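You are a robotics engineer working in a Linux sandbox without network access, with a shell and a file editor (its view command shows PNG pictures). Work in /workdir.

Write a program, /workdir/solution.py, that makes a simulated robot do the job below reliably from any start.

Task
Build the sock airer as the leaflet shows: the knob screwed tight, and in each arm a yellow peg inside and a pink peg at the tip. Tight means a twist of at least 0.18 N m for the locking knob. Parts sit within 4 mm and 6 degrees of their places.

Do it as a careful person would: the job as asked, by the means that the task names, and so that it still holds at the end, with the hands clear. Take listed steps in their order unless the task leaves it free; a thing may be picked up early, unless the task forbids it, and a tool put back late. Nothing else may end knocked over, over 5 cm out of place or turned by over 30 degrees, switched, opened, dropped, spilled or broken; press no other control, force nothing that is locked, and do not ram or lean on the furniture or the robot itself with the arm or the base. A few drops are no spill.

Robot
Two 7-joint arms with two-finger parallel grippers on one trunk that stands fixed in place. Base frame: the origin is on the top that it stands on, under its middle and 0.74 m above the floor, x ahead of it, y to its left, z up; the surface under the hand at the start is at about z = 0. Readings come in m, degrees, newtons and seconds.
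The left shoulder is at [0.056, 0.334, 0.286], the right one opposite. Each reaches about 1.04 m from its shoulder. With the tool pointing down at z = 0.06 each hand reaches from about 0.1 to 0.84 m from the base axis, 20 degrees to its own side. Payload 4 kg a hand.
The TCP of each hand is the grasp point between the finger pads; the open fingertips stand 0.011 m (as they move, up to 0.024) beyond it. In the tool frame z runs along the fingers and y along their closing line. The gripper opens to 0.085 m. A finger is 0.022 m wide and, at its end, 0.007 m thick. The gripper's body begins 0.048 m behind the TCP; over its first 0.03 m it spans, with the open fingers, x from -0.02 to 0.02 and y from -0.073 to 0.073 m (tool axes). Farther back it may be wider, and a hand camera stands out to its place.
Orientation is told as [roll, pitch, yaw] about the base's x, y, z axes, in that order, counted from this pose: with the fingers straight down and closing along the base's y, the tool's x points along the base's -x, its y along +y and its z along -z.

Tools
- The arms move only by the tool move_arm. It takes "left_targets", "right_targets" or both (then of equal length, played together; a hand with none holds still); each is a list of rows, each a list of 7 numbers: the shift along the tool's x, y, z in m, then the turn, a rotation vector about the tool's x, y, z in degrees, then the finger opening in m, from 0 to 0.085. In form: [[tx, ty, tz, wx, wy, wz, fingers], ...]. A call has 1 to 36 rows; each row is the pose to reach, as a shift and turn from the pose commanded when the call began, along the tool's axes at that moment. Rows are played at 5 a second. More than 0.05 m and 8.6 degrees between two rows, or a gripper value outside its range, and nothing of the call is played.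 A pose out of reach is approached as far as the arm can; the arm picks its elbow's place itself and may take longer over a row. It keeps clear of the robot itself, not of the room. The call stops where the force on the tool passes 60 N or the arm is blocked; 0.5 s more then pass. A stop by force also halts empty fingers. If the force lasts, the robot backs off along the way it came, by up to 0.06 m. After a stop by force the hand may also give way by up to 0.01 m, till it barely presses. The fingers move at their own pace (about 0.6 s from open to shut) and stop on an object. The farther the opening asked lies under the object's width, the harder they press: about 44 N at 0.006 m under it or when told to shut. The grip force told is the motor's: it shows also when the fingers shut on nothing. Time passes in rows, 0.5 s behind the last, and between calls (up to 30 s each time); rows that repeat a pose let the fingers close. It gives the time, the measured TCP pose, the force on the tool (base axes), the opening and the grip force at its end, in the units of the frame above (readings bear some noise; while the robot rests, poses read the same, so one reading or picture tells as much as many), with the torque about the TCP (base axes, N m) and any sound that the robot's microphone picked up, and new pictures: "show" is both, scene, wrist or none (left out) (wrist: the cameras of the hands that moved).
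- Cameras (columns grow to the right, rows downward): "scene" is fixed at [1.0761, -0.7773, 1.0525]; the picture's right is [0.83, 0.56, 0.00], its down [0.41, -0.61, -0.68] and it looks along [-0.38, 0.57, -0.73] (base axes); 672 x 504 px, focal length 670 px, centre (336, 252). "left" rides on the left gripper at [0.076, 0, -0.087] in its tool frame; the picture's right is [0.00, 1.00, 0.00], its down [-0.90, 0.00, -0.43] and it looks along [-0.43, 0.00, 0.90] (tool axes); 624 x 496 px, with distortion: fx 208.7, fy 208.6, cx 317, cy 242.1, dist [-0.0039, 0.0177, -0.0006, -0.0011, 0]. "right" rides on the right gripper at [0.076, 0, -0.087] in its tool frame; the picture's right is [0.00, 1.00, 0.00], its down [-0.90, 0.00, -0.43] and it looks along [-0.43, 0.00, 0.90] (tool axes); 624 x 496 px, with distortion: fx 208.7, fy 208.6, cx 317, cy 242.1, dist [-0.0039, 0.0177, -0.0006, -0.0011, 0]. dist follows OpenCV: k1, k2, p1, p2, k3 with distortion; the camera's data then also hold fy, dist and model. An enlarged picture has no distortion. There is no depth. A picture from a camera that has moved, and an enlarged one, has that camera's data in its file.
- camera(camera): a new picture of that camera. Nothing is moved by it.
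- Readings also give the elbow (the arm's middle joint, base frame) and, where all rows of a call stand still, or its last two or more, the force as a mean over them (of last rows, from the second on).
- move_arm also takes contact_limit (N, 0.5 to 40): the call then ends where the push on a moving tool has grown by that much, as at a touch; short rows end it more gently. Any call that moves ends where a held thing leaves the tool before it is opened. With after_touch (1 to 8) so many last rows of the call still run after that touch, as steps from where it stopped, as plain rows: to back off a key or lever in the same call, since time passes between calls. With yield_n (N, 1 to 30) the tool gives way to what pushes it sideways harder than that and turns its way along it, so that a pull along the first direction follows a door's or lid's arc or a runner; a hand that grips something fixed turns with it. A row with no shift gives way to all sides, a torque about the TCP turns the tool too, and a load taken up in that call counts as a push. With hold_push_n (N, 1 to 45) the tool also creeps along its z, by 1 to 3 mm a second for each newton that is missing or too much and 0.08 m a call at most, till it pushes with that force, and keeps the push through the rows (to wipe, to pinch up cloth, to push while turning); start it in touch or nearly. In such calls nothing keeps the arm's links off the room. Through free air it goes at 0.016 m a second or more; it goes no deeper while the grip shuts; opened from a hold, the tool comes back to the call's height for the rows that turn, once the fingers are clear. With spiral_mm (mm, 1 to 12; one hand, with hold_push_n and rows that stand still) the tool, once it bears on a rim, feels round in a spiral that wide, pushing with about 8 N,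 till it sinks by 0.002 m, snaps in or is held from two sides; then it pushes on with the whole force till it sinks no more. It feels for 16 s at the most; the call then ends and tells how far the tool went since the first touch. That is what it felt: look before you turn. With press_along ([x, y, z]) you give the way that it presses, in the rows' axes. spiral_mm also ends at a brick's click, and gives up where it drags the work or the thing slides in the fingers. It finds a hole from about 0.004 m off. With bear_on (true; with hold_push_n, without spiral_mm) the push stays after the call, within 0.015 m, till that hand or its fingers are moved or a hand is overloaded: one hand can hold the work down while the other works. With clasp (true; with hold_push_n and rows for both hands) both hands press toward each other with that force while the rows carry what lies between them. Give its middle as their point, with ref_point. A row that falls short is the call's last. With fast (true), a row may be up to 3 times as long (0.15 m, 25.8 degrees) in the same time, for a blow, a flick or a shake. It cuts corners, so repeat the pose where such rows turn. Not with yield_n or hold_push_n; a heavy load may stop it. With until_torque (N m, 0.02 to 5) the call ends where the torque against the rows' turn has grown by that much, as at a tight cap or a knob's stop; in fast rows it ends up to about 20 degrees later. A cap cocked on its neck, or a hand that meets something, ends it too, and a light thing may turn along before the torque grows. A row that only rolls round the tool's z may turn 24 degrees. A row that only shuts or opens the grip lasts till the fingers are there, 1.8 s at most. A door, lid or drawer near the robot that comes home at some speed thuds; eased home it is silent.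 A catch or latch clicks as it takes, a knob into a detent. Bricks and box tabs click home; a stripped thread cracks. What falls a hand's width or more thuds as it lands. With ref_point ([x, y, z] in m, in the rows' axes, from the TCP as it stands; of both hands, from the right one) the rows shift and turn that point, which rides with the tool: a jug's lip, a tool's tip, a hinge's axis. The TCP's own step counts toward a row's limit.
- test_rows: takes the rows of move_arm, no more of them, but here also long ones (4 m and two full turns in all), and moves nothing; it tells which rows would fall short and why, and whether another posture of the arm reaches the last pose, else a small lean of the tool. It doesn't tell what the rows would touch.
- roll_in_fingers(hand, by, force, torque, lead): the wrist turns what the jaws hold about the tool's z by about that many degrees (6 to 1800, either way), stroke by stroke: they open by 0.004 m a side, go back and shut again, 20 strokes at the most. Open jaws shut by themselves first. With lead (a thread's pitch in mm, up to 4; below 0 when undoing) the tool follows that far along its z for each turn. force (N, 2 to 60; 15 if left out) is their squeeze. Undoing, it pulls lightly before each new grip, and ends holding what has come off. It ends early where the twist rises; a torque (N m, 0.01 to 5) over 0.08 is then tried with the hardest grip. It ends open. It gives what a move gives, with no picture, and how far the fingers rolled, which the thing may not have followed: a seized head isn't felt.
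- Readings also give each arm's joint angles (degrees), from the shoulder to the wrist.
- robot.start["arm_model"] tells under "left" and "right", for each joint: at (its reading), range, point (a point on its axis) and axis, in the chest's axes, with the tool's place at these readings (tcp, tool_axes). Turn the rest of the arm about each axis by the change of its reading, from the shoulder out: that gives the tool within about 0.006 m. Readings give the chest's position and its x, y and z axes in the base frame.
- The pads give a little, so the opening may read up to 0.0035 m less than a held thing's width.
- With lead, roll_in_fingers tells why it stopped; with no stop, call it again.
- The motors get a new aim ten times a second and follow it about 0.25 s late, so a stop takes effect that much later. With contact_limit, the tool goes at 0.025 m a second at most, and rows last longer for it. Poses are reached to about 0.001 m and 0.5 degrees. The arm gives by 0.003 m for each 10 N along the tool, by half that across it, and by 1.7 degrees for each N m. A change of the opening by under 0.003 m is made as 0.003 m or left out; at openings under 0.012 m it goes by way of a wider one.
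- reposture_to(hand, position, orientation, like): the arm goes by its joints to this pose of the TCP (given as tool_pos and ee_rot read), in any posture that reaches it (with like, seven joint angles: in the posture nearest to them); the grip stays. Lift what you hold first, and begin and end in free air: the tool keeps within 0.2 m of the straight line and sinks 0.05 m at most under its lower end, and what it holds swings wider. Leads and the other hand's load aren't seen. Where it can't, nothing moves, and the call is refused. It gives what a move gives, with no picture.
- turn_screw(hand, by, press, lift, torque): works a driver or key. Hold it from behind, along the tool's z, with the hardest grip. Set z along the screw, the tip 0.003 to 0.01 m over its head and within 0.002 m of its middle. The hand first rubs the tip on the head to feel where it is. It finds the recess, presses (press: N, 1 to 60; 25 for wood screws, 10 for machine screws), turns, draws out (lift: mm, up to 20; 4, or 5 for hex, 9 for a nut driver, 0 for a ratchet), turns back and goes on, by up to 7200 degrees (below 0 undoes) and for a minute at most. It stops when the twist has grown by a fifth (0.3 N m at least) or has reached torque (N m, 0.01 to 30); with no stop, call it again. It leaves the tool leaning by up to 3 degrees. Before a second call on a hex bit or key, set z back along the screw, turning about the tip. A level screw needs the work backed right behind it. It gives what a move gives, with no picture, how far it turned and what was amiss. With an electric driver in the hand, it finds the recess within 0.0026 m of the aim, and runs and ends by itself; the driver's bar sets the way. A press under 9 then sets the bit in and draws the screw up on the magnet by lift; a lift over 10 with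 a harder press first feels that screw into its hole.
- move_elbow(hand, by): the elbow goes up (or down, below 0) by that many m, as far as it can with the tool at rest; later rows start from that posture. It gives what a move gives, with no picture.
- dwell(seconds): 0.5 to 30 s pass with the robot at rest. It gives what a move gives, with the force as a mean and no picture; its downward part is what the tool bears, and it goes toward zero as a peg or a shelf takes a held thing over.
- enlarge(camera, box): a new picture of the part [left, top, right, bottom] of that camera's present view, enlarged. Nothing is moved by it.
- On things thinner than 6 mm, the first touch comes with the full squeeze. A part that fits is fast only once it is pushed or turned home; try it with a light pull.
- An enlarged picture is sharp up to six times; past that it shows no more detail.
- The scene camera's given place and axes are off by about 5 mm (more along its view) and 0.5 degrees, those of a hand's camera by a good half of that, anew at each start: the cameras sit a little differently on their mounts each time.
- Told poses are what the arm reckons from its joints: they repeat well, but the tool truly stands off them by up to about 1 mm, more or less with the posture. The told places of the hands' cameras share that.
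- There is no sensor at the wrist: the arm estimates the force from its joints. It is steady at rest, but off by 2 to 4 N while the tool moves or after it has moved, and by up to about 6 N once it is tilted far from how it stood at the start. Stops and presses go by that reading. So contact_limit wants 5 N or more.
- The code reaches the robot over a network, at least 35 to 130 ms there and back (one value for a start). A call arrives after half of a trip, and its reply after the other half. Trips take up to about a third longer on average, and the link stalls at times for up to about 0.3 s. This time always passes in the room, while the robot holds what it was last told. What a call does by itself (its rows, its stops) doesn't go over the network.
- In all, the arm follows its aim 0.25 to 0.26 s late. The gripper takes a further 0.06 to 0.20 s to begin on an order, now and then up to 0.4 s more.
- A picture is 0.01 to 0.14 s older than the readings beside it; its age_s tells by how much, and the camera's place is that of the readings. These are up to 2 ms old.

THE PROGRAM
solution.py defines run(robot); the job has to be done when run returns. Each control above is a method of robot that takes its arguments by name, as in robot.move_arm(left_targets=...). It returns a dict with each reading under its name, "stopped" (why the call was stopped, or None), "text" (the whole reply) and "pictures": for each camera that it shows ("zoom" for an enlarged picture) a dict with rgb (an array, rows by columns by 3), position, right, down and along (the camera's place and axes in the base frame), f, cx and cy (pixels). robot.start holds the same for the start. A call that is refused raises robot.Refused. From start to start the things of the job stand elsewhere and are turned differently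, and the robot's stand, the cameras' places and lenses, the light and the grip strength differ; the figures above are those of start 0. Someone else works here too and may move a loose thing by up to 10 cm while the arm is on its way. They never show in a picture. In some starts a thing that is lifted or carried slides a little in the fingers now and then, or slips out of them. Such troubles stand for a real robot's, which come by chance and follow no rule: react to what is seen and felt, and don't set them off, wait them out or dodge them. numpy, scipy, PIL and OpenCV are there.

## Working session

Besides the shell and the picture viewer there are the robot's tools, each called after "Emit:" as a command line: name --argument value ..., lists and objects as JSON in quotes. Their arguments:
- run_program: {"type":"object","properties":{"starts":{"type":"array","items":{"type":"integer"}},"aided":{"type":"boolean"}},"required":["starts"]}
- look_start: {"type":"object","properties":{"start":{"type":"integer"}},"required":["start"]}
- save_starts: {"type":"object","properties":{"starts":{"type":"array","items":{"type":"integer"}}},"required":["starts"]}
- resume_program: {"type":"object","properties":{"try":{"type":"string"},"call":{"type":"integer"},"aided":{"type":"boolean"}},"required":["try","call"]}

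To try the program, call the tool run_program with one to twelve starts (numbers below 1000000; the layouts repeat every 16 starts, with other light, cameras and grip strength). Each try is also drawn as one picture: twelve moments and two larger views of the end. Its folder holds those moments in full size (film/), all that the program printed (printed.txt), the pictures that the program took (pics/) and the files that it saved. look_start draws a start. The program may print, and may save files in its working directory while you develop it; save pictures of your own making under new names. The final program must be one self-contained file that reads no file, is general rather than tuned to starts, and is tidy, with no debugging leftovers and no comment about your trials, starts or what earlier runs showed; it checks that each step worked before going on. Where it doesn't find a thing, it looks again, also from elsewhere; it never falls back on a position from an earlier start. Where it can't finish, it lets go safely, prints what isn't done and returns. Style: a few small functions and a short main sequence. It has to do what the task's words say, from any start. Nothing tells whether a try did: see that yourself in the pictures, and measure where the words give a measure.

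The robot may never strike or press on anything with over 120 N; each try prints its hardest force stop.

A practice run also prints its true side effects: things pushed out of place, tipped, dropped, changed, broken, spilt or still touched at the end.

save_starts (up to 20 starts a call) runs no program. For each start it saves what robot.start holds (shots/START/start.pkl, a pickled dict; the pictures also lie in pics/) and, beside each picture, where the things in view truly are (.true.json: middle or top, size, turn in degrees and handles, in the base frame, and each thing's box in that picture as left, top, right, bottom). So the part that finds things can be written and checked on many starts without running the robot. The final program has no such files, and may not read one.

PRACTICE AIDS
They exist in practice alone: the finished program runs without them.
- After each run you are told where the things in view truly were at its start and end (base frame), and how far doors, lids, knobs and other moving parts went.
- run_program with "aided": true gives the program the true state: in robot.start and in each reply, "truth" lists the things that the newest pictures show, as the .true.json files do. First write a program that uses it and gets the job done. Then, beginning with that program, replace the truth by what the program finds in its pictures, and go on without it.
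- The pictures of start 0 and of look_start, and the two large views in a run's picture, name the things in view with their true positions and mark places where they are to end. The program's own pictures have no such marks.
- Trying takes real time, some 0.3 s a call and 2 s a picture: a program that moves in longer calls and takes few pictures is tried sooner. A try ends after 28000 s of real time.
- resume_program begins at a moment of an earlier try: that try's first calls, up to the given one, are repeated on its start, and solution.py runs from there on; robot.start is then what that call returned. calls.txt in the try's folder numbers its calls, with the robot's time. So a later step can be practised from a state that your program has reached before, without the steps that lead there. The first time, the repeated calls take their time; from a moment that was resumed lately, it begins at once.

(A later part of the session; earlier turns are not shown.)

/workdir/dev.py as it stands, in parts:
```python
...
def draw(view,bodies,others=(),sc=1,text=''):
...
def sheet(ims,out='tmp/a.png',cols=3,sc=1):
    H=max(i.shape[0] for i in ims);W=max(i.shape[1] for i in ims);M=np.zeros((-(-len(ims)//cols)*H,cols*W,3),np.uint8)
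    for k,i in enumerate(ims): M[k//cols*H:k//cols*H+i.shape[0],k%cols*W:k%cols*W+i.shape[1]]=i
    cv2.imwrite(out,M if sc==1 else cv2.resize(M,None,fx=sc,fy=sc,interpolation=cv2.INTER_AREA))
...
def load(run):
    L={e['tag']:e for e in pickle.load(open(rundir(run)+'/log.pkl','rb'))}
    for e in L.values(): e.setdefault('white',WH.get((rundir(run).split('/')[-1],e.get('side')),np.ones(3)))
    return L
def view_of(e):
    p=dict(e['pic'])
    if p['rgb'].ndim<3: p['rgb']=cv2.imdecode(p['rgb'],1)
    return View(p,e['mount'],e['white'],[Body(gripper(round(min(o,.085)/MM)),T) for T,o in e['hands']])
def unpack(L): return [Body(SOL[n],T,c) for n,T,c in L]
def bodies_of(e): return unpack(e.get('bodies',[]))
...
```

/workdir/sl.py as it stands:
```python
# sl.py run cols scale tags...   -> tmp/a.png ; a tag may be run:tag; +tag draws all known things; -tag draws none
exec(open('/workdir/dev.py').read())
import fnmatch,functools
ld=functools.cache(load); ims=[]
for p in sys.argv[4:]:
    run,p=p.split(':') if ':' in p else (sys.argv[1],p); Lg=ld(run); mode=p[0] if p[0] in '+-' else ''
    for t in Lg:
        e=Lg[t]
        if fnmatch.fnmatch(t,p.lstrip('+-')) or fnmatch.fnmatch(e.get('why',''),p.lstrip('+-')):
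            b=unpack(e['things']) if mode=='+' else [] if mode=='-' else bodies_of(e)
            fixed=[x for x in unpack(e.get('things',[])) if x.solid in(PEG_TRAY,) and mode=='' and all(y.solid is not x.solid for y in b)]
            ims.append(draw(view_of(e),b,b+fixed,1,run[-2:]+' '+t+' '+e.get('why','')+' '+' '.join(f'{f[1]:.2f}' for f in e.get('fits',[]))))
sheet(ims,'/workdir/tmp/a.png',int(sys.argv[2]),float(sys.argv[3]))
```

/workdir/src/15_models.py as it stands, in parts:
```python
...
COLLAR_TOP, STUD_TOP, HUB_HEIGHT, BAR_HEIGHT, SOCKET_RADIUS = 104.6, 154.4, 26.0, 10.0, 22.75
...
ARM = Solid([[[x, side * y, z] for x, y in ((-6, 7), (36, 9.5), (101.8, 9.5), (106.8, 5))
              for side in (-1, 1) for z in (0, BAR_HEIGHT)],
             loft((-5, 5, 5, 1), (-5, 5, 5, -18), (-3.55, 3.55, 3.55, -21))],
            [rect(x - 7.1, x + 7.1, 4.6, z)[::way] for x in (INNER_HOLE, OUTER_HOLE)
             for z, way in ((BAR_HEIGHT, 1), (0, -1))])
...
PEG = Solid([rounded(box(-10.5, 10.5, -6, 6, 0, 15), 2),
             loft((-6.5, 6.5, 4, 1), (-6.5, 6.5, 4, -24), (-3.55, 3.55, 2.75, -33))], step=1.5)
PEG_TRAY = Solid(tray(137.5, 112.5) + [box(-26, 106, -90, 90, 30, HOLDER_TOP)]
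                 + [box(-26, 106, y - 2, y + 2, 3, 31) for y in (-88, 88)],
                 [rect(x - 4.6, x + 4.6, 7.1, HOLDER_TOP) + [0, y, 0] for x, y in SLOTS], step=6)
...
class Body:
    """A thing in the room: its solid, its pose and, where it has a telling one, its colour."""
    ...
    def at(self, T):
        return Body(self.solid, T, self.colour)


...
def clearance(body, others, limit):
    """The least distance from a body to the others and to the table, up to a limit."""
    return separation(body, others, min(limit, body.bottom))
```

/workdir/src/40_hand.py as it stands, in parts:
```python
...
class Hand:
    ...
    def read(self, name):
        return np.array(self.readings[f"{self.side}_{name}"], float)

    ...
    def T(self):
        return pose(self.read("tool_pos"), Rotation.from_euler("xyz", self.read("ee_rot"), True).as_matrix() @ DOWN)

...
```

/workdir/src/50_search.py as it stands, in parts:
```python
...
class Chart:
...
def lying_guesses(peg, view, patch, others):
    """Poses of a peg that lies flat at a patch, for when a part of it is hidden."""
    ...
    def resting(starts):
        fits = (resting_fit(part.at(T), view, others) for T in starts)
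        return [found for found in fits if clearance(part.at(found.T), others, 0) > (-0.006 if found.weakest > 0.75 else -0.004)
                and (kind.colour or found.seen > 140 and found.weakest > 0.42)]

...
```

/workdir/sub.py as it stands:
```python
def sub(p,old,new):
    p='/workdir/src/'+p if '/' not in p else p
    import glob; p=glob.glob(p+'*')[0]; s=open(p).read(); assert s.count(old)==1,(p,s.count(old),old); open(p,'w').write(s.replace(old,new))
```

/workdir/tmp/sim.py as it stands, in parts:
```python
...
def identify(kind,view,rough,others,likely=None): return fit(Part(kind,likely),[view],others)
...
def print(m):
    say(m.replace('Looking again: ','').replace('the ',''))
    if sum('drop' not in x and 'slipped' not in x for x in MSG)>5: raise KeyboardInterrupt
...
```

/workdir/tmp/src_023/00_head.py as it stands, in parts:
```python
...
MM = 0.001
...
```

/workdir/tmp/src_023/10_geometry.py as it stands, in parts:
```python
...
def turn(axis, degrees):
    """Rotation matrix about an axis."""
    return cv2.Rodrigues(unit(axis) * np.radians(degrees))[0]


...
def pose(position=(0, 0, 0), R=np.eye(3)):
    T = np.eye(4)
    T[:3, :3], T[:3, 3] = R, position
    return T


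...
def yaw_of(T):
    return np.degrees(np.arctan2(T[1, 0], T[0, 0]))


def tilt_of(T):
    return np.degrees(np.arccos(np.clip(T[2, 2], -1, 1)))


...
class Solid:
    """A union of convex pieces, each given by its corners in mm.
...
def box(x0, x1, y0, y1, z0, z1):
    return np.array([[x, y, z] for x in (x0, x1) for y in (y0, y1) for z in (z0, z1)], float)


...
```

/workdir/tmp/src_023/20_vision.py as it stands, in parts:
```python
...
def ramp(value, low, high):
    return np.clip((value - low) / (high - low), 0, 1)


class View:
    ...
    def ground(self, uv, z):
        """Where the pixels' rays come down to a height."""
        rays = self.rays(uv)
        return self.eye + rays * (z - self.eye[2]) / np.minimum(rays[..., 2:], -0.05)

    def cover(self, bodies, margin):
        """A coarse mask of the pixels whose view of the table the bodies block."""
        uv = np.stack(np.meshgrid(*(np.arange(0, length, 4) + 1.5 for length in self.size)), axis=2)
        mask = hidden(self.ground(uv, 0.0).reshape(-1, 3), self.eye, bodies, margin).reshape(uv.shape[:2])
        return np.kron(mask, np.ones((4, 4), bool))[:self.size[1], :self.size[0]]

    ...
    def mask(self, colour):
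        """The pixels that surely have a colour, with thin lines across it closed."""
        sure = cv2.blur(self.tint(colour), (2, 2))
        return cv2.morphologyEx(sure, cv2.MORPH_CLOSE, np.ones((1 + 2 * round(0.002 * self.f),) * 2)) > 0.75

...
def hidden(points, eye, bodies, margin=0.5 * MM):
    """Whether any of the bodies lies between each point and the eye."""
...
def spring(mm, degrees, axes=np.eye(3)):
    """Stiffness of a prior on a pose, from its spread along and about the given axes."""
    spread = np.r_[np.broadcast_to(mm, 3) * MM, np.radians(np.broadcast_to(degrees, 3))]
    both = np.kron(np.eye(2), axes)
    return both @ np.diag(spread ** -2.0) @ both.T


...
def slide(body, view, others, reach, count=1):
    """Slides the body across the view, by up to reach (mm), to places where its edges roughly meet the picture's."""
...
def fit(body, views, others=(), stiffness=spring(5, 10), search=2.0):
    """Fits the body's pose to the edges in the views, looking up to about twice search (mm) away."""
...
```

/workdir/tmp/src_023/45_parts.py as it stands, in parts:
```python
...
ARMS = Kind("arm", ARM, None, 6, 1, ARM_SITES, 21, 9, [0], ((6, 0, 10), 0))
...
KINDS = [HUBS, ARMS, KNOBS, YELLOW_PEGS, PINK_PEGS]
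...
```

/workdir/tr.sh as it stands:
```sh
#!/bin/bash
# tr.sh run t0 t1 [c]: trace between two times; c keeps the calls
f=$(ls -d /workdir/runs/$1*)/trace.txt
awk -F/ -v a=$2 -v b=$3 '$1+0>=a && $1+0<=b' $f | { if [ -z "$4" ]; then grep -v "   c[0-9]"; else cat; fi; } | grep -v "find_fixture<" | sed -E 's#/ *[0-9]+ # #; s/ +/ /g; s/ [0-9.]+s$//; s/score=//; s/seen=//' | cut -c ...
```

View /workdir/tmp/a.png

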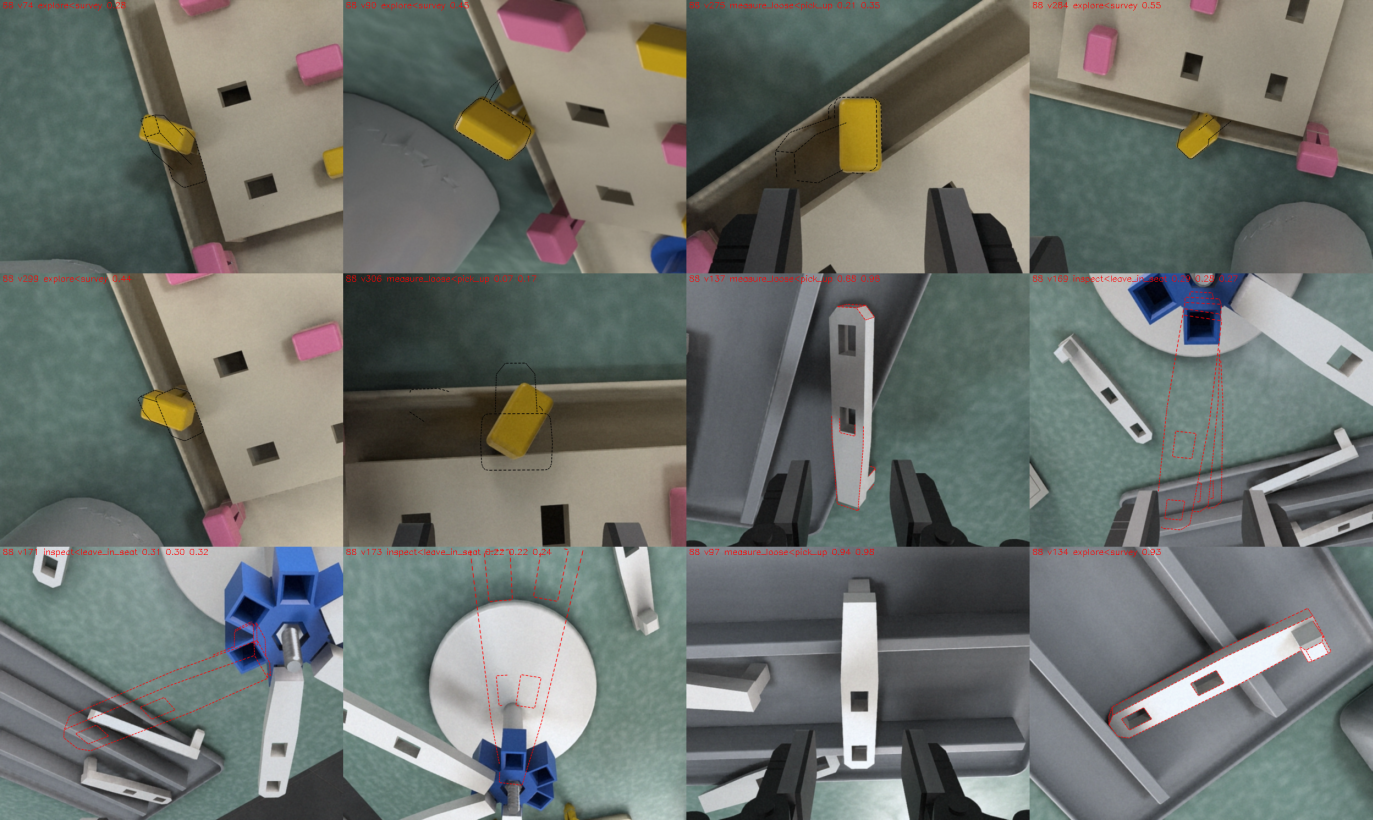

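```bash
cd /workdir && cat tmp/t26.py; sed -n 1,52p dev.py | cut -c1-260;  W=200 ./tr.sh 024_start88 450 503  | grep  "arm p"| grep -v "0.00 0"
```

```text
exec(open('/workdir/dev.py').read())
ims=[]
import functools
ld=functools.cache(load)
for a in sys.argv[1:]:
    run,tag,k=a.split(':'); e=ld(run)[tag]; v=view_of(e); kind=KINDS[int(k)]
    things=unpack(e['things']); likely=e.get('likely')
    if likely is not None:
        i=min(range(len(things)),key=lambda i:np.linalg.norm(things[i].T-likely)); things.pop(i)
    rough=e['fits'][-1][0]
    t=time.time(); f=identify(kind,v,rough,things,likely)
    p=Part(kind,f.T); t1=time.time(); ex=exits(p,things)
    print(a,e['why'],(f.T[:3,3]*1e3).round(1),f'tilt {tilt_of(f.T):.0f} score {f.score:.2f} seen {f.seen:.0f} cov {f.covered:.2f} {t1-t:.1f}s exits',[np.round(x[1]*1e3) for x in ex],f'{time.time()-t1:.1f}s')
    ims.append(draw(v,[p],[p]+things,1,a))
sheet(ims,'tmp/a.png',4,0.7)
# development helpers: load the sources, draw overlays
import glob,pickle,json,time,sys
for f in sorted(glob.glob('/workdir/src/*.py')): exec(compile(open(f).read(),f,'exec'))
np.set_printoptions(precision=2,suppress=True,linewidth=170)
def draw(view,bodies,others=(),sc=1,text=''):
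    im=cv2.resize(view.image[:,:,::-1].clip(0,255).astype(np.uint8),None,fx=sc,fy=sc,interpolation=cv2.INTER_CUBIC)
    for b in bodies:
        i,o=visible_edges(b,view,[x for x in others if x is not b]);e=b.solid.edges
        p=view.project(apply(b.T,e.points[i]-e.along[i]*.3));q=view.project(apply(b.T,e.points[i]+e.along[i]*.3))
        col={'pink':(255,0,0),'yellow':(0,0,0),'blue':(0,255,255)}.get(b.colour,(0,0,255))
        for a,c in zip(p,q): cv2.line(im,tuple(((a+.5)*sc*16-8).astype(int)),tuple(((c+.5)*sc*16-8).astype(int)),col,1,cv2.LINE_AA,4)
    cv2.putText(im,text,(4,14),0,0.5,(0,0,255),1)
    return im
def sheet(ims,out='tmp/a.png',cols=3,sc=1):
    H=max(i.shape[0] for i in ims);W=max(i.shape[1] for i in ims);M=np.zeros((-(-len(ims)//cols)*H,cols*W,3),np.uint8)
    for k,i in enumerate(ims): M[k//cols*H:k//cols*H+i.shape[0],k%cols*W:k%cols*W+i.shape[1]]=i
    cv2.imwrite(out,M if sc==1 else cv2.resize(M,None,fx=sc,fy=sc,interpolation=cv2.INTER_AREA))
def show6(x): return np.round(x*[1e3,1e3,1e3,57.3,57.3,57.3],2)
SOL=dict(STAND=STAND,HEXAGON=HEXAGON,STUD=STUD,HUB=HUB,ARM=ARM,KNOB=KNOB,PEG=PEG,PEG_TRAY=PEG_TRAY,ARM_TRAY=ARM_TRAY,LEAFLET=LEAFLET,COLUMN=COLUMN,UPPER_ARM=UPPER_ARM,FOREARM=FOREARM)
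def rundir(run): return glob.glob(f'/workdir/runs/{run}*')[0]
WH=pickle.load(open('/workdir/tmp/white.pkl','rb'))
def load(run):
    L={e['tag']:e for e in pickle.load(open(rundir(run)+'/log.pkl','rb'))}
    for e in L.values(): e.setdefault('white',WH.get((rundir(run).split('/')[-1],e.get('side')),np.ones(3)))
    return L
def view_of(e):
    p=dict(e['pic'])
    if p['rgb'].ndim<3: p['rgb']=cv2.imdecode(p['rgb'],1)
    return View(p,e['mount'],e['white'],[Body(gripper(round(min(o,.085)/MM)),T) for T,o in e['hands']])
def unpack(L): return [Body(SOL[n],T,c) for n,T,c in L]
def bodies_of(e): return unpack(e.get('bodies',[]))
class Rb: pass
def room_at(run,tag,ql=None,qr=None):
    """a Room as known at a logged view, with the arms in given postures (parked if None)"""
    d=pickle.load(open(rundir(run)+'/room.pkl','rb')); r=Rb(); r.start=d['start']; room=Room(r); e=load(run)[tag]
    for b in unpack(e['things']):
        name={id(LEAFLET):'leaflet',id(STAND):'stand',id(PEG_TRAY):'peg tray',id(ARM_TRAY):'arm tray'}.get(id(b.solid))
        if name: room.fixtures[name]=b
        else: room.loose.append(Part([k for k in KINDS if k.solid is b.solid and k.colour==b.colour][0],b.T))
    for kind in KINDS:
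        if not all(s.part for s in room.seats): break
        room.add_seats(kind)
        for s in room.free_seats(kind):
            for p in room.lying(kind):
                o=s.offset(p.T)
                if o.aside<0.006 and abs(o.above)<0.01 and not s.part: s.part=p; s.home=True; room.loose.remove(p)
    for h,q,m in zip(room.hands,(ql,qr),d['mounts']): h.mount=m; set_q(h,h.parked_posture if q is None else q)
    return room
def set_q(h,q):
    T=h.kinematics.forward(np.array([q],float))[0][0]
    h.readings.update({h.side+'_joint angles':list(q),h.side+'_tool_pos':T[:3,3],h.side+'_ee_rot':Rotation.from_matrix(T[:3,:3]@DOWN).as_euler('xyz',True)})
def nm(b): return next((k for k,v in SOL.items() if v is b.solid),'GRIP')
 478.9 idn v146 explore<survey arm p=[ 686.3 -197.7 25.8] yaw=45.0 tilt=11.3 0.96 389 cov=1.00
 478.9 idn v147 explore<survey arm p=[652.1 -79.9 20.4] yaw=-116.5 tilt=37.8 0.95 492 cov=1.00
 478.9 idn v148 explore<survey arm p=[ 636.7 -324.7 37.1] yaw=129.5 tilt=18.1 0.96 317 cov=1.00
```

```bash
cd /workdir && cat > tmp/t30.py <<'E'
exec(open('/workdir/dev.py').read())
import functools
ld=functools.cache(load)
_rf=resting_fit
def resting_fit(part,view,others):
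    f=_rf(part,view,others); c=clearance(part.at(f.T),others,0.01)
    OUT.append((f.evidence*f.score,f"  start z{part.T[2,3]*1e3:.0f} t{tilt_of(part.T):.0f} -> {(f.T[:3,3]*1e3).round(1)} yaw {yaw_of(f.T):.0f} tilt {tilt_of(f.T):.0f} score {f.score:.2f} seen {f.seen:.0f} weak {f.weakest:.2f} cov {f.covered:.2f} clear {c*1e3:.1f}"))
    return f
for a in sys.argv[1:]:
    run,tag,k=a.split(':'); e=ld(run)[tag]; v=view_of(e); kind=KINDS[int(k)]
    things=unpack(e['things']); likely=e.get('likely')
    if likely is not None:
        i=min(range(len(things)),key=lambda i:np.linalg.norm(things[i].T-likely)); things.pop(i)
    rough=e['fits'][-1][0]; OUT=[]
    f=identify(kind,v,rough,things,likely)
    print(a,e['why'],(f.T[:3,3]*1e3).round(1),f'tilt {tilt_of(f.T):.0f} score {f.score:.2f} seen {f.seen:.0f} cov {f.covered:.2f}')
    for l in OUT[:3] if kind.colour else []: print(l[1])
    print('  --')
    for l in sorted(OUT,key=lambda x:-x[0])[:4]: print(l[1])
E
python3 tmp/t30.py 024_start88:v74:3 024_start88:v275:3 024_start88:v284:3 024_start88:v148:1 024_start88:v164:1; python3 sl.py 024_start88 4 0.55 v148 v164 v165 v166 v168 +v275 +v284 +v90
```

```text
024_start88:v74:3 explore<survey [183.8 318.6  37.7] tilt 28 score 0.29 seen 132 cov 0.98
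  start z134 t0 -> [184.2 283.1 135.9] yaw 52 tilt 9 score 0.21 seen 95 weak 0.13 cov 0.94 clear 10.0
  start z138 t0 -> [183.5 284.  137. ] yaw 77 tilt 4 score 0.14 seen 110 weak 0.11 cov 0.88 clear 10.0
  start z39 t30 -> [183.8 318.6  37.7] yaw 114 tilt 28 score 0.29 seen 132 weak 0.21 cov 0.98 clear 0.1
  --
  start z39 t30 -> [183.8 318.6  37.7] yaw 114 tilt 28 score 0.29 seen 132 weak 0.21 cov 0.98 clear 0.1
  start z134 t0 -> [184.2 283.1 135.9] yaw 52 tilt 9 score 0.21 seen 95 weak 0.13 cov 0.94 clear 10.0
  start z74 t165 -> [182.6 302.9  76.1] yaw 46 tilt 172 score 0.28 seen 121 weak 0.16 cov 0.94 clear 10.0
  start z35 t30 -> [184.2 319.3  34.2] yaw 134 tilt 30 score 0.18 seen 108 weak 0.16 cov 0.97 clear -0.0
024_start88:v275:3 measure_loose<pick_up [182.1 318.8  42.1] tilt 146 score 0.33 seen 107 cov 0.99
  start z37 t4 -> [186.8 320.3  37.5] yaw 101 tilt 4 score 0.71 seen 70 weak 0.66 cov 0.65 clear -0.4
  start z112 t0 -> [178.7 317.9 107.6] yaw 36 tilt 5 score 0.14 seen 75 weak 0.11 cov 0.99 clear 10.0
  start z112 t0 -> [177.1 318.6 113.6] yaw 16 tilt 6 score 0.27 seen 75 weak 0.24 cov 1.00 clear 10.0
  --
  start z42 t150 -> [182.1 318.8  42.1] yaw 103 tilt 146 score 0.33 seen 107 weak 0.28 cov 0.99 clear -1.3
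  start z74 t165 -> [180.8 318.1  72.6] yaw 14 tilt 168 score 0.32 seen 93 weak 0.28 cov 0.96 clear 10.0
  start z112 t0 -> [177.1 318.6 113.6] yaw 16 tilt 6 score 0.27 seen 75 weak 0.24 cov 1.00 clear 10.0
  start z10 t90 -> [186.6 318.    8.3] yaw -162 tilt 90 score 0.20 seen 38 weak 0.16 cov 0.73 clear -1.9
024_start88:v284:3 explore<survey [176.8 329.6  11.6] tilt 86 score 0.57 seen 62 cov 0.88
  start z64 t0 -> [195.8 307.9  70.2] yaw 79 tilt 6 score 0.25 seen 98 weak 0.21 cov 0.96 clear -1.1
  start z60 t0 -> [187.8 315.7  51.8] yaw 58 tilt 4 score 0.23 seen 89 weak 0.18 cov 0.95 clear -0.8
  start z29 t30 -> [182.3 322.7  28.9] yaw 128 tilt 29 score 0.40 seen 78 weak 0.36 cov 1.00 clear -2.2
  --
  start z12 t90 -> [176.8 329.6  11.6] yaw 79 tilt 86 score 0.57 seen 62 weak 0.50 cov 0.88 clear -2.1
  start z6 t90 -> [175.7 319.7   6. ] yaw 10 tilt 90 score 0.47 seen 71 weak 0.29 cov 0.93 clear -2.4
  start z29 t30 -> [182.3 322.7  28.9] yaw 128 tilt 29 score 0.40 seen 78 weak 0.36 cov 1.00 clear -2.2
  start z34 t165 -> [184.8 317.4  34.2] yaw -115 tilt 164 score 0.40 seen 89 weak 0.34 cov 0.97 clear 0.1
024_start88:v148:1 explore<survey [ 636.7 -324.6   37.1] tilt 18 score 0.96 seen 317 cov 1.00
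  --
  start z28 t0 -> [ 636.7 -324.6   37.1] yaw 130 tilt 18 score 0.96 seen 317 weak 0.86 cov 1.00 clear -1.8
  start z15 t0 -> [ 636.6 -325.5   27.2] yaw 129 tilt 15 score 0.94 seen 287 weak 0.85 cov 1.00 clear -3.6
  start z38 t180 -> [ 636.2 -323.9   41.4] yaw 129 tilt 168 score 0.82 seen 334 weak 0.53 cov 1.00 clear -3.8
  start z25 t180 -> [ 636.4 -323.8   44.1] yaw 129 tilt 166 score 0.78 seen 353 weak 0.42 cov 1.00 clear -2.5
024_start88:v164:1 measure_loose<pick_up [ 637.2 -324.1   39.7] tilt 20 score 0.81 seen 326 cov 1.00
  --
  start z39 t20 -> [ 637.2 -324.1   39.7] yaw 130 tilt 20 score 0.81 seen 326 weak 0.74 cov 1.00 clear -0.3
  start z37 t168 -> [ 634.7 -322.2   46.5] yaw 129 tilt 162 score 0.76 seen 328 weak 0.51 cov 1.00 clear -1.5
  start z28 t12 -> [ 636.6 -324.6   36.4] yaw 129 tilt 17 score 0.76 seen 314 weak 0.42 cov 1.00 clear -1.5
  start z40 t25 -> [ 634.8 -322.    36.2] yaw 129 tilt 19 score 0.75 seen 301 weak 0.35 cov 1.00 clear -2.5
```

View /workdir/tmp/a.png

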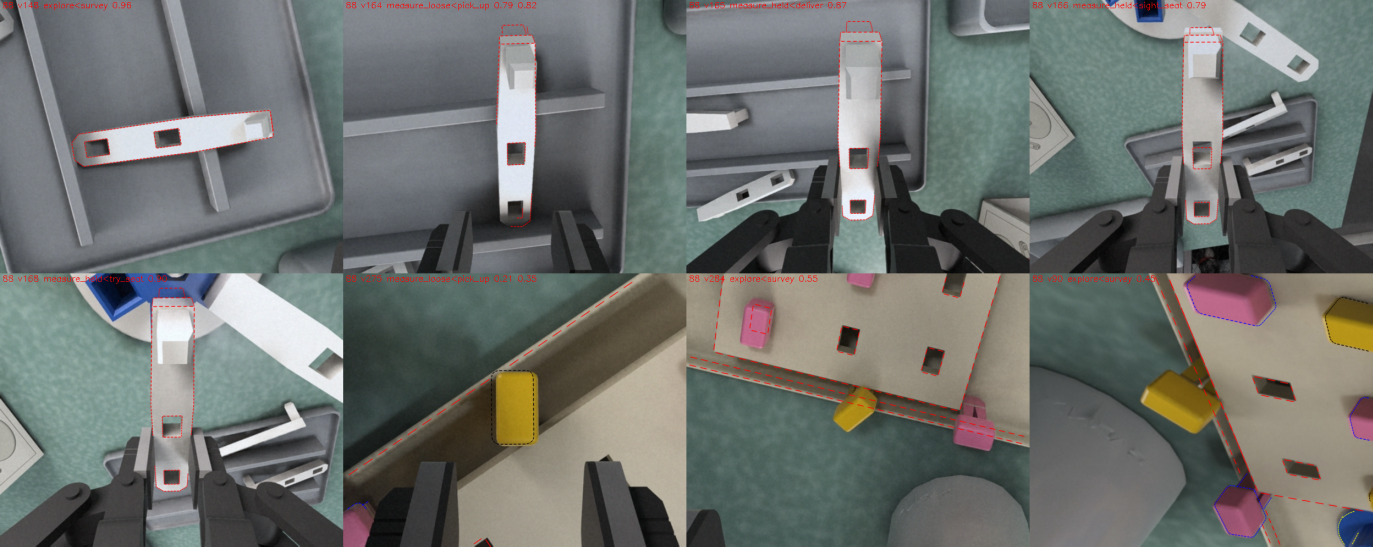

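```bash
cd /workdir && cat > tmp/t31.py <<'E'
exec(open('/workdir/dev.py').read())
import os
H={0:np.zeros((16,20)),1:np.zeros((16,20))}
runs=sorted(d.split('/')[-1] for d in glob.glob('/workdir/runs/0[12]*') if os.path.exists(d+'/log.pkl') and d.split('/')[-1][:3] in('017','020','023','024'))
for run in runs:
    L=load(run); n=0; own={0:np.zeros((16,20)),1:np.zeros((16,20))}
    for e in L.values():
        if not e.get('fits') or not e.get('why','').startswith(('explore','measure_loose')): continue
        b=bodies_of(e)[-1]
        if b.colour!='yellow' or e['fits'][-1][1]<0.6: continue
        n+=1
        v=view_of(e); im=v.image[1::4,1::4][:v.size[1]//4,:v.size[0]//4]; mx=im.max(axis=2); r,g,bl=np.moveaxis(im/(mx[...,None]+12),2,0); s=np.minimum(g,2*r-g)-bl
        ins=v.cover([b],-0.001)[1::4,1::4]&~v.cover([x for x in unpack(e['things']) if x.solid is PEG_TRAY and False]+v.hands,0.001)[1::4,1::4]
        out=~v.cover([b]+[x for x in unpack(e['things']) if x.colour=='yellow'],0.003)[1::4,1::4]
        # inside: only the head
        head=Body(Solid([box(-9.5,9.5,-5,5,1,14)]),b.T); ins=v.cover([head],0)[1::4,1::4]&~v.cover(v.hands,0.001)[1::4,1::4]
        for k,m in((1,ins),(0,out)):
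            m=m[:im.shape[0],:im.shape[1]]; h=np.histogram2d(mx[m],s[m],bins=(16,20),range=((0,256),(0,1)))[0]; H[k]+=h; own[k]+=h
    print(run,n,'inside low sat share',own[1][:,:7].sum()/max(own[1].sum(),1))
np.set_printoptions(linewidth=200)
for k in(1,0): print('inside' if k else 'outside'); print((np.log10(H[k]+1)*10).astype(int))
E
python3 tmp/t31.py
```

```text
017_start48 33 inside low sat share 0.06238326484871124
017_start49 13 inside low sat share 0.010175010175010175
017_start50 24 inside low sat share 0.021105410447761194
017_start53 12 inside low sat share 0.01403584538976463
020_start52 13 inside low sat share 0.06417410714285714
020_start55 12 inside low sat share 0.013968618446230386
020_start58 20 inside low sat share 0.04089079013588324
020_start62 35 inside low sat share 0.11920770488824278
023_start67 60 inside low sat share 0.03595190136116706
023_start72 28 inside low sat share 0.026233062330623308
023_start77 18 inside low sat share 0.017044315219570883
024_start83 11 inside low sat share 0.05254237288135593
024_start88 32 inside low sat share 0.010947825229312555
024_start91 22 inside low sat share 0.010379638845442912
024_start93 12 inside low sat share 0.004468819825309771
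inside
[[ 0  0  0  0  0  0  0  0  0  0  0  0  0  0  0  0  0  0  0  0]
 [ 0  0  0  0  0  0  0  0  0  0  0  0  0  0  0  0  0  0  0  0]
 [ 0  0  3  0  0  0  6  3  3  0  0  0  0  0  0  0  0  0  0  0]
 [ 0  0  0  0  0  0  6  6  9  4  3  0  0  0  0  0  0  0  0  0]
 [ 0  0  3  3  0  8 14 16 17 11 10  3  0  0  0  0  0  0  0  0]
 [ 0  0  3  0  6 14 20 22 22 17 11 10  0  0  0  0  0  0  0  0]
 [ 0  0  0  4 12 15 17 23 24 22 23 21  3  0  0  0  0  0  0  0]
 [ 0  4  8 10 10 17 19 24 27 28 26 24  8  0  0  0  0  0  0  0]
 [ 6  0  6  4  6 16 20 25 29 29 28 27 21  0  0  0  0  0  0  0]
 [ 0  0  3  0  6 17 21 26 28 28 29 31 27 13  0  0  0  0  0  0]
 [22  4  6  0 13 19 21 24 26 30 32 34 33 11  0  0  0  0  0  0]
 [24  0  3  3 10 16 18 26 28 29 33 34 34  9  0  0  0  0  0  0]
 [17  0  0  0  3 10 15 25 28 32 33 35 34  9  0  0  0  0  0  0]
 [ 0  0  0  0  0  4 23 28 31 32 35 37 34 15  0  0  0  0  0  0]
 [ 0 14 17 18 24 25 25 31 34 37 40 39 36 25  0  0  0  0  0  0]
 [ 3 11 11 11 17 25 29 27 31 33 36 36 36 27  0  0  0  0  0  0]]
outside
[[24 24 27 26 18  4  0  0  0  0  0  0  0  0  0  0  0  0  0  0]
 [29 33 38 34 26 17 13  6  0  0  0  0  0  0  0  0  0  0  0  0]
 [35 37 39 36 29 24 11  4  6  4  3  0  0  0  0  0  0  0  0  0]
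 [36 36 41 39 30 20 14 12 14  9  4  3  0  0  0  0  0  0  0  0]
 [39 39 43 41 31 17 18 15 19 16  9  4  0  0  0  0  0  0  0  0]
 [38 41 46 42 31 18 20 21 20 15 11  4  0  0  0  0  0  0  0  0]
 [37 43 47 42 32 20 19 21 20 17 15  7  6  0  0  0  0  0  0  0]
 [36 45 49 43 30 22 20 22 23 20 18 13  0  0  0  0  0  0  0  0]
 [37 48 52 44 30 25 24 25 27 24 24 20 11  0  0  0  0  0  0  0]
 [39 53 53 42 29 25 25 26 27 26 27 26 24  3  0  0  0  0  0  0]
 [39 54 53 38 25 24 25 26 27 28 28 31 27  3  0  0  0  0  0  0]
 [40 54 52 35 24 24 24 25 26 28 28 31 32  7  0  0  0  0  0  0]
 [40 55 52 32 25 24 23 25 27 28 30 32 31  6  0  0  0  0  0  0]
 [40 55 52 31 24 23 23 25 25 30 31 33 32 13  0  0  0  0  0  0]
 [50 56 51 29 22 24 24 29 30 33 37 38 34  6  0  0  0  0  0  0]
 [46 51 46 11  9 13 16 22 20 22 25 29 31 27 14  0  0  0  0  0]]
```

```bash
cd /workdir && python3 - <<'E'
from sub import sub
sub('20','''            r, g, b = np.moveaxis(self.image / (self.image.max(axis=2, keepdims=True) + 12), 2, 0)
            tint = {"yellow": lambda: ramp(np.minimum(g, 2 * r - g) - b, 0.16, 0.23),''','''            light = self.image.max(axis=2)
            r, g, b = np.moveaxis(self.image, 2, 0) / (light + 12)
            tint = {"yellow": lambda: ramp(np.minimum(g, 2 * r - g) - b + 0.08 * ramp(light, 140, 210), 0.24, 0.31),''')
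E
cat > tmp/t32.py <<'E'
exec(open('/workdir/dev.py').read())
ims=[]
import functools
ld=functools.cache(load)
for a in sys.argv[1:]:
    run,tag=a.split(':'); v=view_of(ld(run)[tag]); mx=v.image.max(axis=2); r,g,b=np.moveaxis(v.image/(mx[...,None]+12),2,0); s=np.minimum(g,2*r-g)-b
    ims.append(draw(v,[])); c=cv2.applyColorMap((np.clip(s/0.5,0,1)*255).astype(np.uint8),cv2.COLORMAP_JET)
    cs,_=cv2.findContours(v.mask('yellow').astype(np.uint8),cv2.RETR_LIST,cv2.CHAIN_APPROX_NONE); cv2.drawContours(c,cs,-1,(255,255,255),2); ims.append(c)
sheet(ims,'tmp/a.png',4,0.5)
E
python3 tmp/t32.py 024_start88:v275 024_start88:v74 024_start88:v284 024_start88:v306 024_start88:v90 024_start88:v299; python3 tmp/t30.py 024_start88:v74:3 024_start88:v275:3 024_start88:v284:3 024_start88:v90:3 024_start88:v299:3 024_start88:v306:3
```

```text
024_start88:v74:3 explore<survey [186.6 320.6  36.6] tilt 5 score 0.89 seen 84 cov 1.00
  start z32 t0 -> [186.6 320.6  36.6] yaw 101 tilt 5 score 0.89 seen 84 weak 0.87 cov 1.00 clear -0.6
  start z32 t0 -> [187.3 320.8  36.2] yaw 101 tilt 7 score 0.83 seen 80 weak 0.82 cov 1.00 clear -1.1
  start z32 t0 -> [186.6 320.8  36.6] yaw 101 tilt 4 score 0.87 seen 81 weak 0.85 cov 1.00 clear -0.6
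  --
  start z32 t0 -> [186.6 320.6  36.6] yaw 101 tilt 5 score 0.89 seen 84 weak 0.87 cov 1.00 clear -0.6
  start z32 t0 -> [186.6 320.8  36.6] yaw 101 tilt 4 score 0.87 seen 81 weak 0.85 cov 1.00 clear -0.6
  start z32 t0 -> [187.3 320.8  36.2] yaw 101 tilt 7 score 0.83 seen 80 weak 0.82 cov 1.00 clear -1.1
  start z58 t30 -> [186.1 317.7  57.8] yaw 102 tilt 28 score 0.83 seen 78 weak 0.83 cov 0.98 clear 5.9
024_start88:v275:3 measure_loose<pick_up [186.8 320.3  37.6] tilt 4 score 0.86 seen 70 cov 0.95
  start z37 t4 -> [186.8 320.3  37.6] yaw 101 tilt 4 score 0.86 seen 70 weak 0.82 cov 0.95 clear -0.4
  --
  start z37 t4 -> [186.8 320.3  37.6] yaw 101 tilt 4 score 0.86 seen 70 weak 0.82 cov 0.95 clear -0.4
024_start88:v284:3 explore<survey [187.  320.8  36.9] tilt 4 score 0.85 seen 83 cov 0.99
  start z32 t0 -> [187.  320.8  36.9] yaw 101 tilt 4 score 0.85 seen 83 weak 0.84 cov 0.99 clear -0.4
  start z32 t0 -> [181.9 324.6  32.9] yaw 66 tilt 3 score 0.30 seen 89 weak 0.21 cov 0.98 clear -2.7
  start z32 t15 -> [183.  323.4  31.8] yaw 118 tilt 21 score 0.43 seen 79 weak 0.39 cov 0.99 clear -3.1
  --
  start z32 t0 -> [187.  320.8  36.9] yaw 101 tilt 4 score 0.85 seen 83 weak 0.84 cov 0.99 clear -0.4
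  start z62 t15 -> [193.7 313.7  60.8] yaw 97 tilt 15 score 0.57 seen 83 weak 0.51 cov 0.99 clear -1.7
  start z33 t45 -> [182.8 325.7  35.5] yaw 90 tilt 42 score 0.55 seen 94 weak 0.44 cov 0.93 clear -0.4
  start z47 t165 -> [187.3 320.7  46.5] yaw -83 tilt 166 score 0.51 seen 90 weak 0.46 cov 0.95 clear 0.5
024_start88:v90:3 explore<survey [206.8 323.5  58.2] tilt 24 score 0.57 seen 138 cov 1.00
  start z32 t0 -> [167.3 319.7  31.5] yaw 64 tilt 3 score 0.15 seen 163 weak 0.05 cov 0.92 clear -2.6
  start z32 t0 -> [168.8 319.8  31.5] yaw 77 tilt 4 score 0.18 seen 161 weak 0.05 cov 0.93 clear -2.9
  start z59 t30 -> [206.8 323.5  58.2] yaw 99 tilt 24 score 0.57 seen 138 weak 0.38 cov 1.00 clear -3.9
  --
  start z59 t30 -> [206.8 323.5  58.2] yaw 99 tilt 24 score 0.57 seen 138 weak 0.38 cov 1.00 clear -3.9
  start z10 t90 -> [149.  317.7  10.7] yaw -99 tilt 85 score 0.49 seen 116 weak 0.33 cov 0.91 clear -1.9
  start z66 t135 -> [209.6 324.7  62.4] yaw 2 tilt 135 score 0.42 seen 165 weak 0.36 cov 0.97 clear 6.8
  start z89 t60 -> [241.2 325.9  86.9] yaw 179 tilt 61 score 0.40 seen 143 weak 0.35 cov 1.00 clear 10.0
024_start88:v299:3 explore<survey [187.  320.5  37.4] tilt 4 score 0.86 seen 93 cov 1.00
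  start z32 t0 -> [187.  320.5  37.4] yaw 101 tilt 4 score 0.86 seen 93 weak 0.84 cov 1.00 clear 0.1
  start z32 t0 -> [182.8 322.6  31.3] yaw 84 tilt 3 score 0.34 seen 90 weak 0.25 cov 0.97 clear -2.4
  start z22 t165 -> [183.4 321.7  28.2] yaw 11 tilt 168 score 0.51 seen 109 weak 0.46 cov 1.00 clear -0.3
  --
  start z32 t0 -> [187.  320.5  37.4] yaw 101 tilt 4 score 0.86 seen 93 weak 0.84 cov 1.00 clear 0.1
  start z68 t15 -> [194.7 318.3  63.5] yaw 96 tilt 14 score 0.58 seen 99 weak 0.47 cov 1.00 clear 0.8
  start z22 t165 -> [183.4 321.7  28.2] yaw 11 tilt 168 score 0.51 seen 109 weak 0.46 cov 1.00 clear -0.3
  start z14 t90 -> [180.6 320.4  22.9] yaw -20 tilt 93 score 0.50 seen 80 weak 0.41 cov 0.95 clear -2.3
024_start88:v306:3 measure_loose<pick_up [186.5 320.   36.7] tilt 5 score 0.88 seen 74 cov 0.92
  start z46 t40 -> [183.4 323.7  38.4] yaw 48 tilt 41 score 0.14 seen 120 weak 0.12 cov 0.96 clear 3.2
  start z72 t0 -> [182.9 317.8  67.7] yaw 102 tilt 4 score 0.38 seen 72 weak 0.34 cov 0.95 clear 3.8
  start z74 t0 -> [181.3 314.1  72.1] yaw 77 tilt 1 score 0.17 seen 72 weak 0.09 cov 0.95 clear 4.3
  --
  start z32 t15 -> [186.5 320.   36.7] yaw 101 tilt 5 score 0.88 seen 74 weak 0.84 cov 0.92 clear -0.5
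  start z16 t165 -> [187.  322.2  12.9] yaw 10 tilt 167 score 0.58 seen 70 weak 0.50 cov 0.98 clear -2.6
  start z17 t165 -> [187.  322.2  12.9] yaw 10 tilt 167 score 0.58 seen 70 weak 0.50 cov 0.98 clear -2.7
  start z72 t15 -> [183.9 316.   71.8] yaw -77 tilt 16 score 0.49 seen 85 weak 0.36 cov 0.97 clear 4.1
```

View /workdir/tmp/a.png

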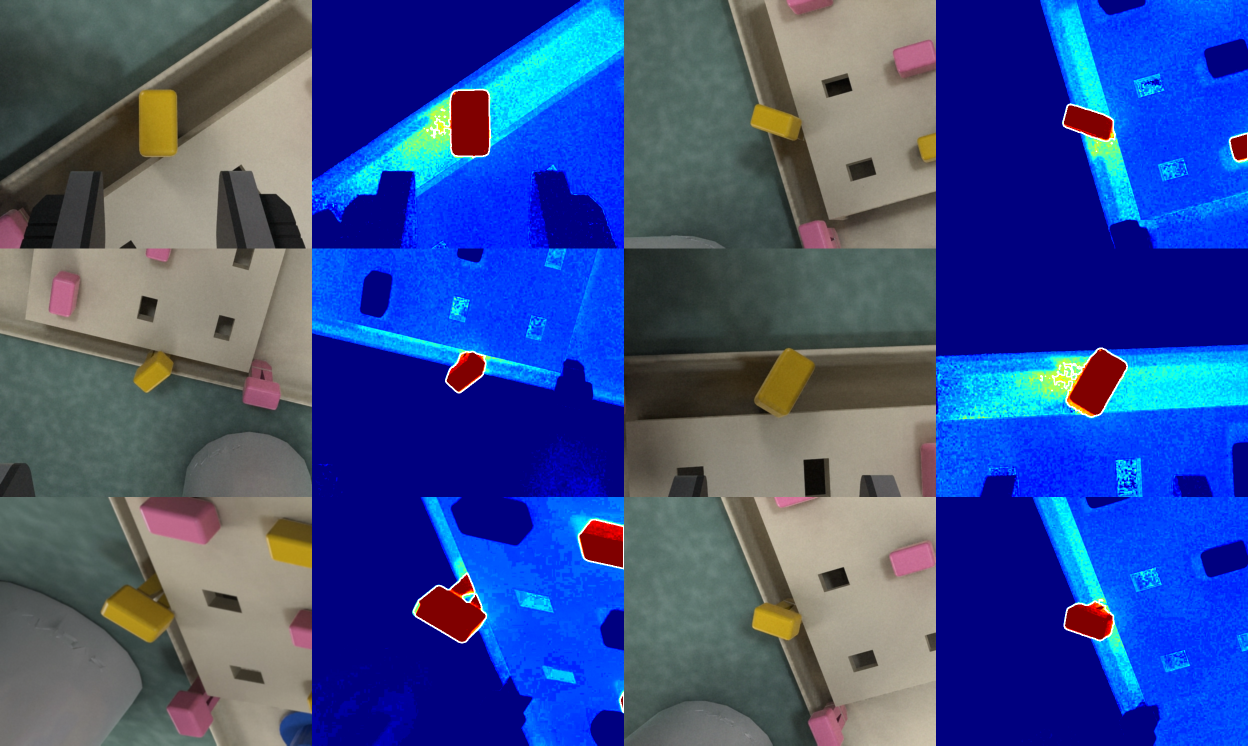

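```bash
cd /workdir && python3 - <<'E'
from sub import sub
sub('50','''def lying_guesses(peg, view, patch, others):
    """Poses of a peg that lies flat at a patch, for when a part of it is hidden."""
    slid = []
    for yaw, (roll, z) in itertools.product(range(0, 360, 10), ((0, 0.013), (90, 0.01))):
        R = turn(Z, yaw) @ turn(Y, 90) @ turn(Z, roll)
        slid += slide(peg.at(pose(view.ground(patch.mean(axis=0), z), R)), view, others, 12.5)
''','''def peg_guesses(peg, view, patch, others):
    """Poses of a peg that lies flat or stands at a patch, for when a part of it is hidden."""
    slid = []
    for pitch, roll, z in ((90, 0, 0.013), (90, 90, 0.01), (0, 0, 0.036)):
        for yaw in range(0, 360 if pitch else 180, 10):
            R = turn(Z, yaw) @ turn(Y, pitch) @ turn(Z, roll)
            slid += slide(peg.at(pose(view.ground(patch.mean(axis=0), z), R)), view, others, 12.5)
''')
sub('50','''        fits += resting(lying_guesses(part, view, patch, others) if kind.solid is PEG else ())
    return''','''        fits += resting(peg_guesses(part, view, patch, others) if kind.solid is PEG else ())
    if fits and kind is ARMS:
        fits += resting([max(fits, key=merit).T @ pose(Z * BAR_HEIGHT * MM, turn(X, 180))])
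    return''')
E
python3 tmp/t30.py 024_start88:v90:3 024_start88:v148:1 024_start88:v164:1 024_start88:v134:1
```

```text
024_start88:v90:3 explore<survey [185.3 320.9  37. ] tilt 6 score 0.89 seen 136 cov 1.00
  start z32 t0 -> [167.3 319.7  31.5] yaw 64 tilt 3 score 0.15 seen 163 weak 0.05 cov 0.92 clear -2.6
  start z32 t0 -> [168.8 319.8  31.5] yaw 77 tilt 4 score 0.18 seen 161 weak 0.05 cov 0.93 clear -2.9
  start z59 t30 -> [206.8 323.5  58.2] yaw 99 tilt 24 score 0.57 seen 138 weak 0.38 cov 1.00 clear -3.9
  --
  start z33 t0 -> [185.3 320.9  37. ] yaw 101 tilt 6 score 0.89 seen 136 weak 0.84 cov 1.00 clear -0.3
  start z33 t0 -> [185.3 320.9  37. ] yaw 101 tilt 6 score 0.89 seen 136 weak 0.84 cov 1.00 clear -0.3
  start z33 t0 -> [185.8 321.   37.5] yaw 100 tilt 4 score 0.89 seen 138 weak 0.83 cov 1.00 clear 0.3
  start z33 t0 -> [185.4 320.9  37.2] yaw 101 tilt 4 score 0.89 seen 134 weak 0.83 cov 1.00 clear -0.0
024_start88:v148:1 explore<survey [ 636.7 -324.6   37.1] tilt 18 score 0.96 seen 317 cov 1.00
  --
  start z28 t0 -> [ 636.7 -324.6   37.1] yaw 130 tilt 18 score 0.96 seen 317 weak 0.86 cov 1.00 clear -1.8
  start z47 t162 -> [ 634.9 -321.2   49.2] yaw 130 tilt 160 score 0.88 seen 354 weak 0.78 cov 1.00 clear 0.0
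  start z15 t0 -> [ 636.6 -325.5   27.2] yaw 129 tilt 15 score 0.94 seen 287 weak 0.85 cov 1.00 clear -3.6
  start z38 t180 -> [ 636.2 -323.9   41.4] yaw 129 tilt 168 score 0.82 seen 334 weak 0.53 cov 1.00 clear -3.8
024_start88:v164:1 measure_loose<pick_up [ 635.  -321.7   48.6] tilt 161 score 0.88 seen 329 cov 1.00
  --
  start z49 t160 -> [ 635.  -321.7   48.6] yaw 130 tilt 161 score 0.88 seen 329 weak 0.80 cov 1.00 clear -0.5
  start z39 t20 -> [ 637.2 -324.1   39.7] yaw 130 tilt 20 score 0.81 seen 326 weak 0.74 cov 1.00 clear -0.3
  start z37 t168 -> [ 634.7 -322.2   46.5] yaw 129 tilt 162 score 0.76 seen 328 weak 0.51 cov 1.00 clear -1.5
  start z28 t12 -> [ 636.6 -324.6   36.4] yaw 129 tilt 17 score 0.76 seen 314 weak 0.42 cov 1.00 clear -1.5
024_start88:v134:1 explore<survey [ 634.5 -320.7   49. ] tilt 161 score 0.93 seen 514 cov 1.00
  --
  start z36 t180 -> [ 634.5 -320.7   49. ] yaw 130 tilt 161 score 0.93 seen 514 weak 0.83 cov 1.00 clear -0.1
  start z33 t168 -> [ 634.5 -320.7   49. ] yaw 130 tilt 161 score 0.93 seen 514 weak 0.83 cov 1.00 clear -0.1
  start z40 t19 -> [ 636.9 -322.9   40. ] yaw 130 tilt 20 score 0.86 seen 513 weak 0.72 cov 1.00 clear -0.1
  start z26 t0 -> [ 634.5 -327.    31.1] yaw 125 tilt 11 score 0.77 seen 503 weak 0.41 cov 1.00 clear -3.1
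```

```bash
cd /workdir && cat > tmp/t33.py <<'E'
exec(open('/workdir/dev.py').read())
import os
runs=sorted(d.split('/')[-1] for d in glob.glob('/workdir/runs/0[12]*') if os.path.exists(d+'/log.pkl') and d.split('/')[-1][:3] in('020','023','024'))
FLIP=pose(Z*BAR_HEIGHT*MM,turn(X,180)); res={}
for run in runs:
    L=load(run)
    for t,e in L.items():
        w=e.get('why','')
        if not e.get('fits') or not w.startswith(('measure_held','measure_loose')): continue
        b=bodies_of(e)[-1]
        if b.solid is not ARM or e['fits'][-1][1]<0.6: continue
        v=view_of(e); things=unpack(e['things']); things.pop(min(range(len(things)),key=lambda i:np.linalg.norm(things[i].middle-b.middle)))
        f0=fit(b,[v],things,spring(2,2),1.0); f1=fit(b.at(b.T@FLIP),[v],things,spring(2,2),1.0)
        res.setdefault(w,[]).append((round(f0.evidence*f0.score-f1.evidence*f1.score),round(f0.score-f1.score,2),run[-2:]+t))
for w,l in res.items(): l.sort(); print(w,len(l),l[:6],'median',l[len(l)//2])
E
python3 tmp/t33.py
```

```text
measure_loose<pick_up 70 [(-28, np.float64(-0.06), '88v164'), (-11, np.float64(-0.08), '62v328'), (-7, np.float64(-0.01), '88v218'), (10, np.float64(0.01), '91v103'), (13, np.float64(-0.01), '62v327'), (18, np.float64(0.02), '88v219')] median (61, np.float64(0.15), '62v51')
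measure_held<deliver 75 [(-13, np.float64(0.01), '88v165'), (0, np.float64(0.04), '58v80'), (4, np.float64(0.01), '91v104'), (7, np.float64(0.0), '77v134'), (9, np.float64(-0.0), '77v147'), (9, np.float64(-0.0), '77v160')] median (46, np.float64(0.11), '88v50')
measure_held<sight_seat 69 [(6, np.float64(-0.0), '77v148'), (7, np.float64(0.0), '77v137'), (7, np.float64(-0.0), '77v152'), (7, np.float64(-0.0), '77v165'), (8, np.float64(0.0), '77v135'), (8, np.float64(0.0), '77v139')] median (38, np.float64(0.1), '88v45')
measure_held<try_seat 60 [(-18, np.float64(0.02), '88v168'), (9, np.float64(0.0), '91v117'), (12, np.float64(0.05), '77v88'), (16, np.float64(0.07), '55v69'), (17, np.float64(0.06), '72v53'), (17, np.float64(0.07), '91v101')] median (32, np.float64(0.09), '83v47')
measure_held<pass_over 18 [(14, np.float64(0.03), '88v221'), (15, np.float64(0.07), '58v81'), (17, np.float64(0.04), '91v112'), (20, np.float64(0.09), '77v133'), (33, np.float64(0.12), '62v330'), (33, np.float64(0.12), '93v87')] median (53, np.float64(0.21), '77v98')
```

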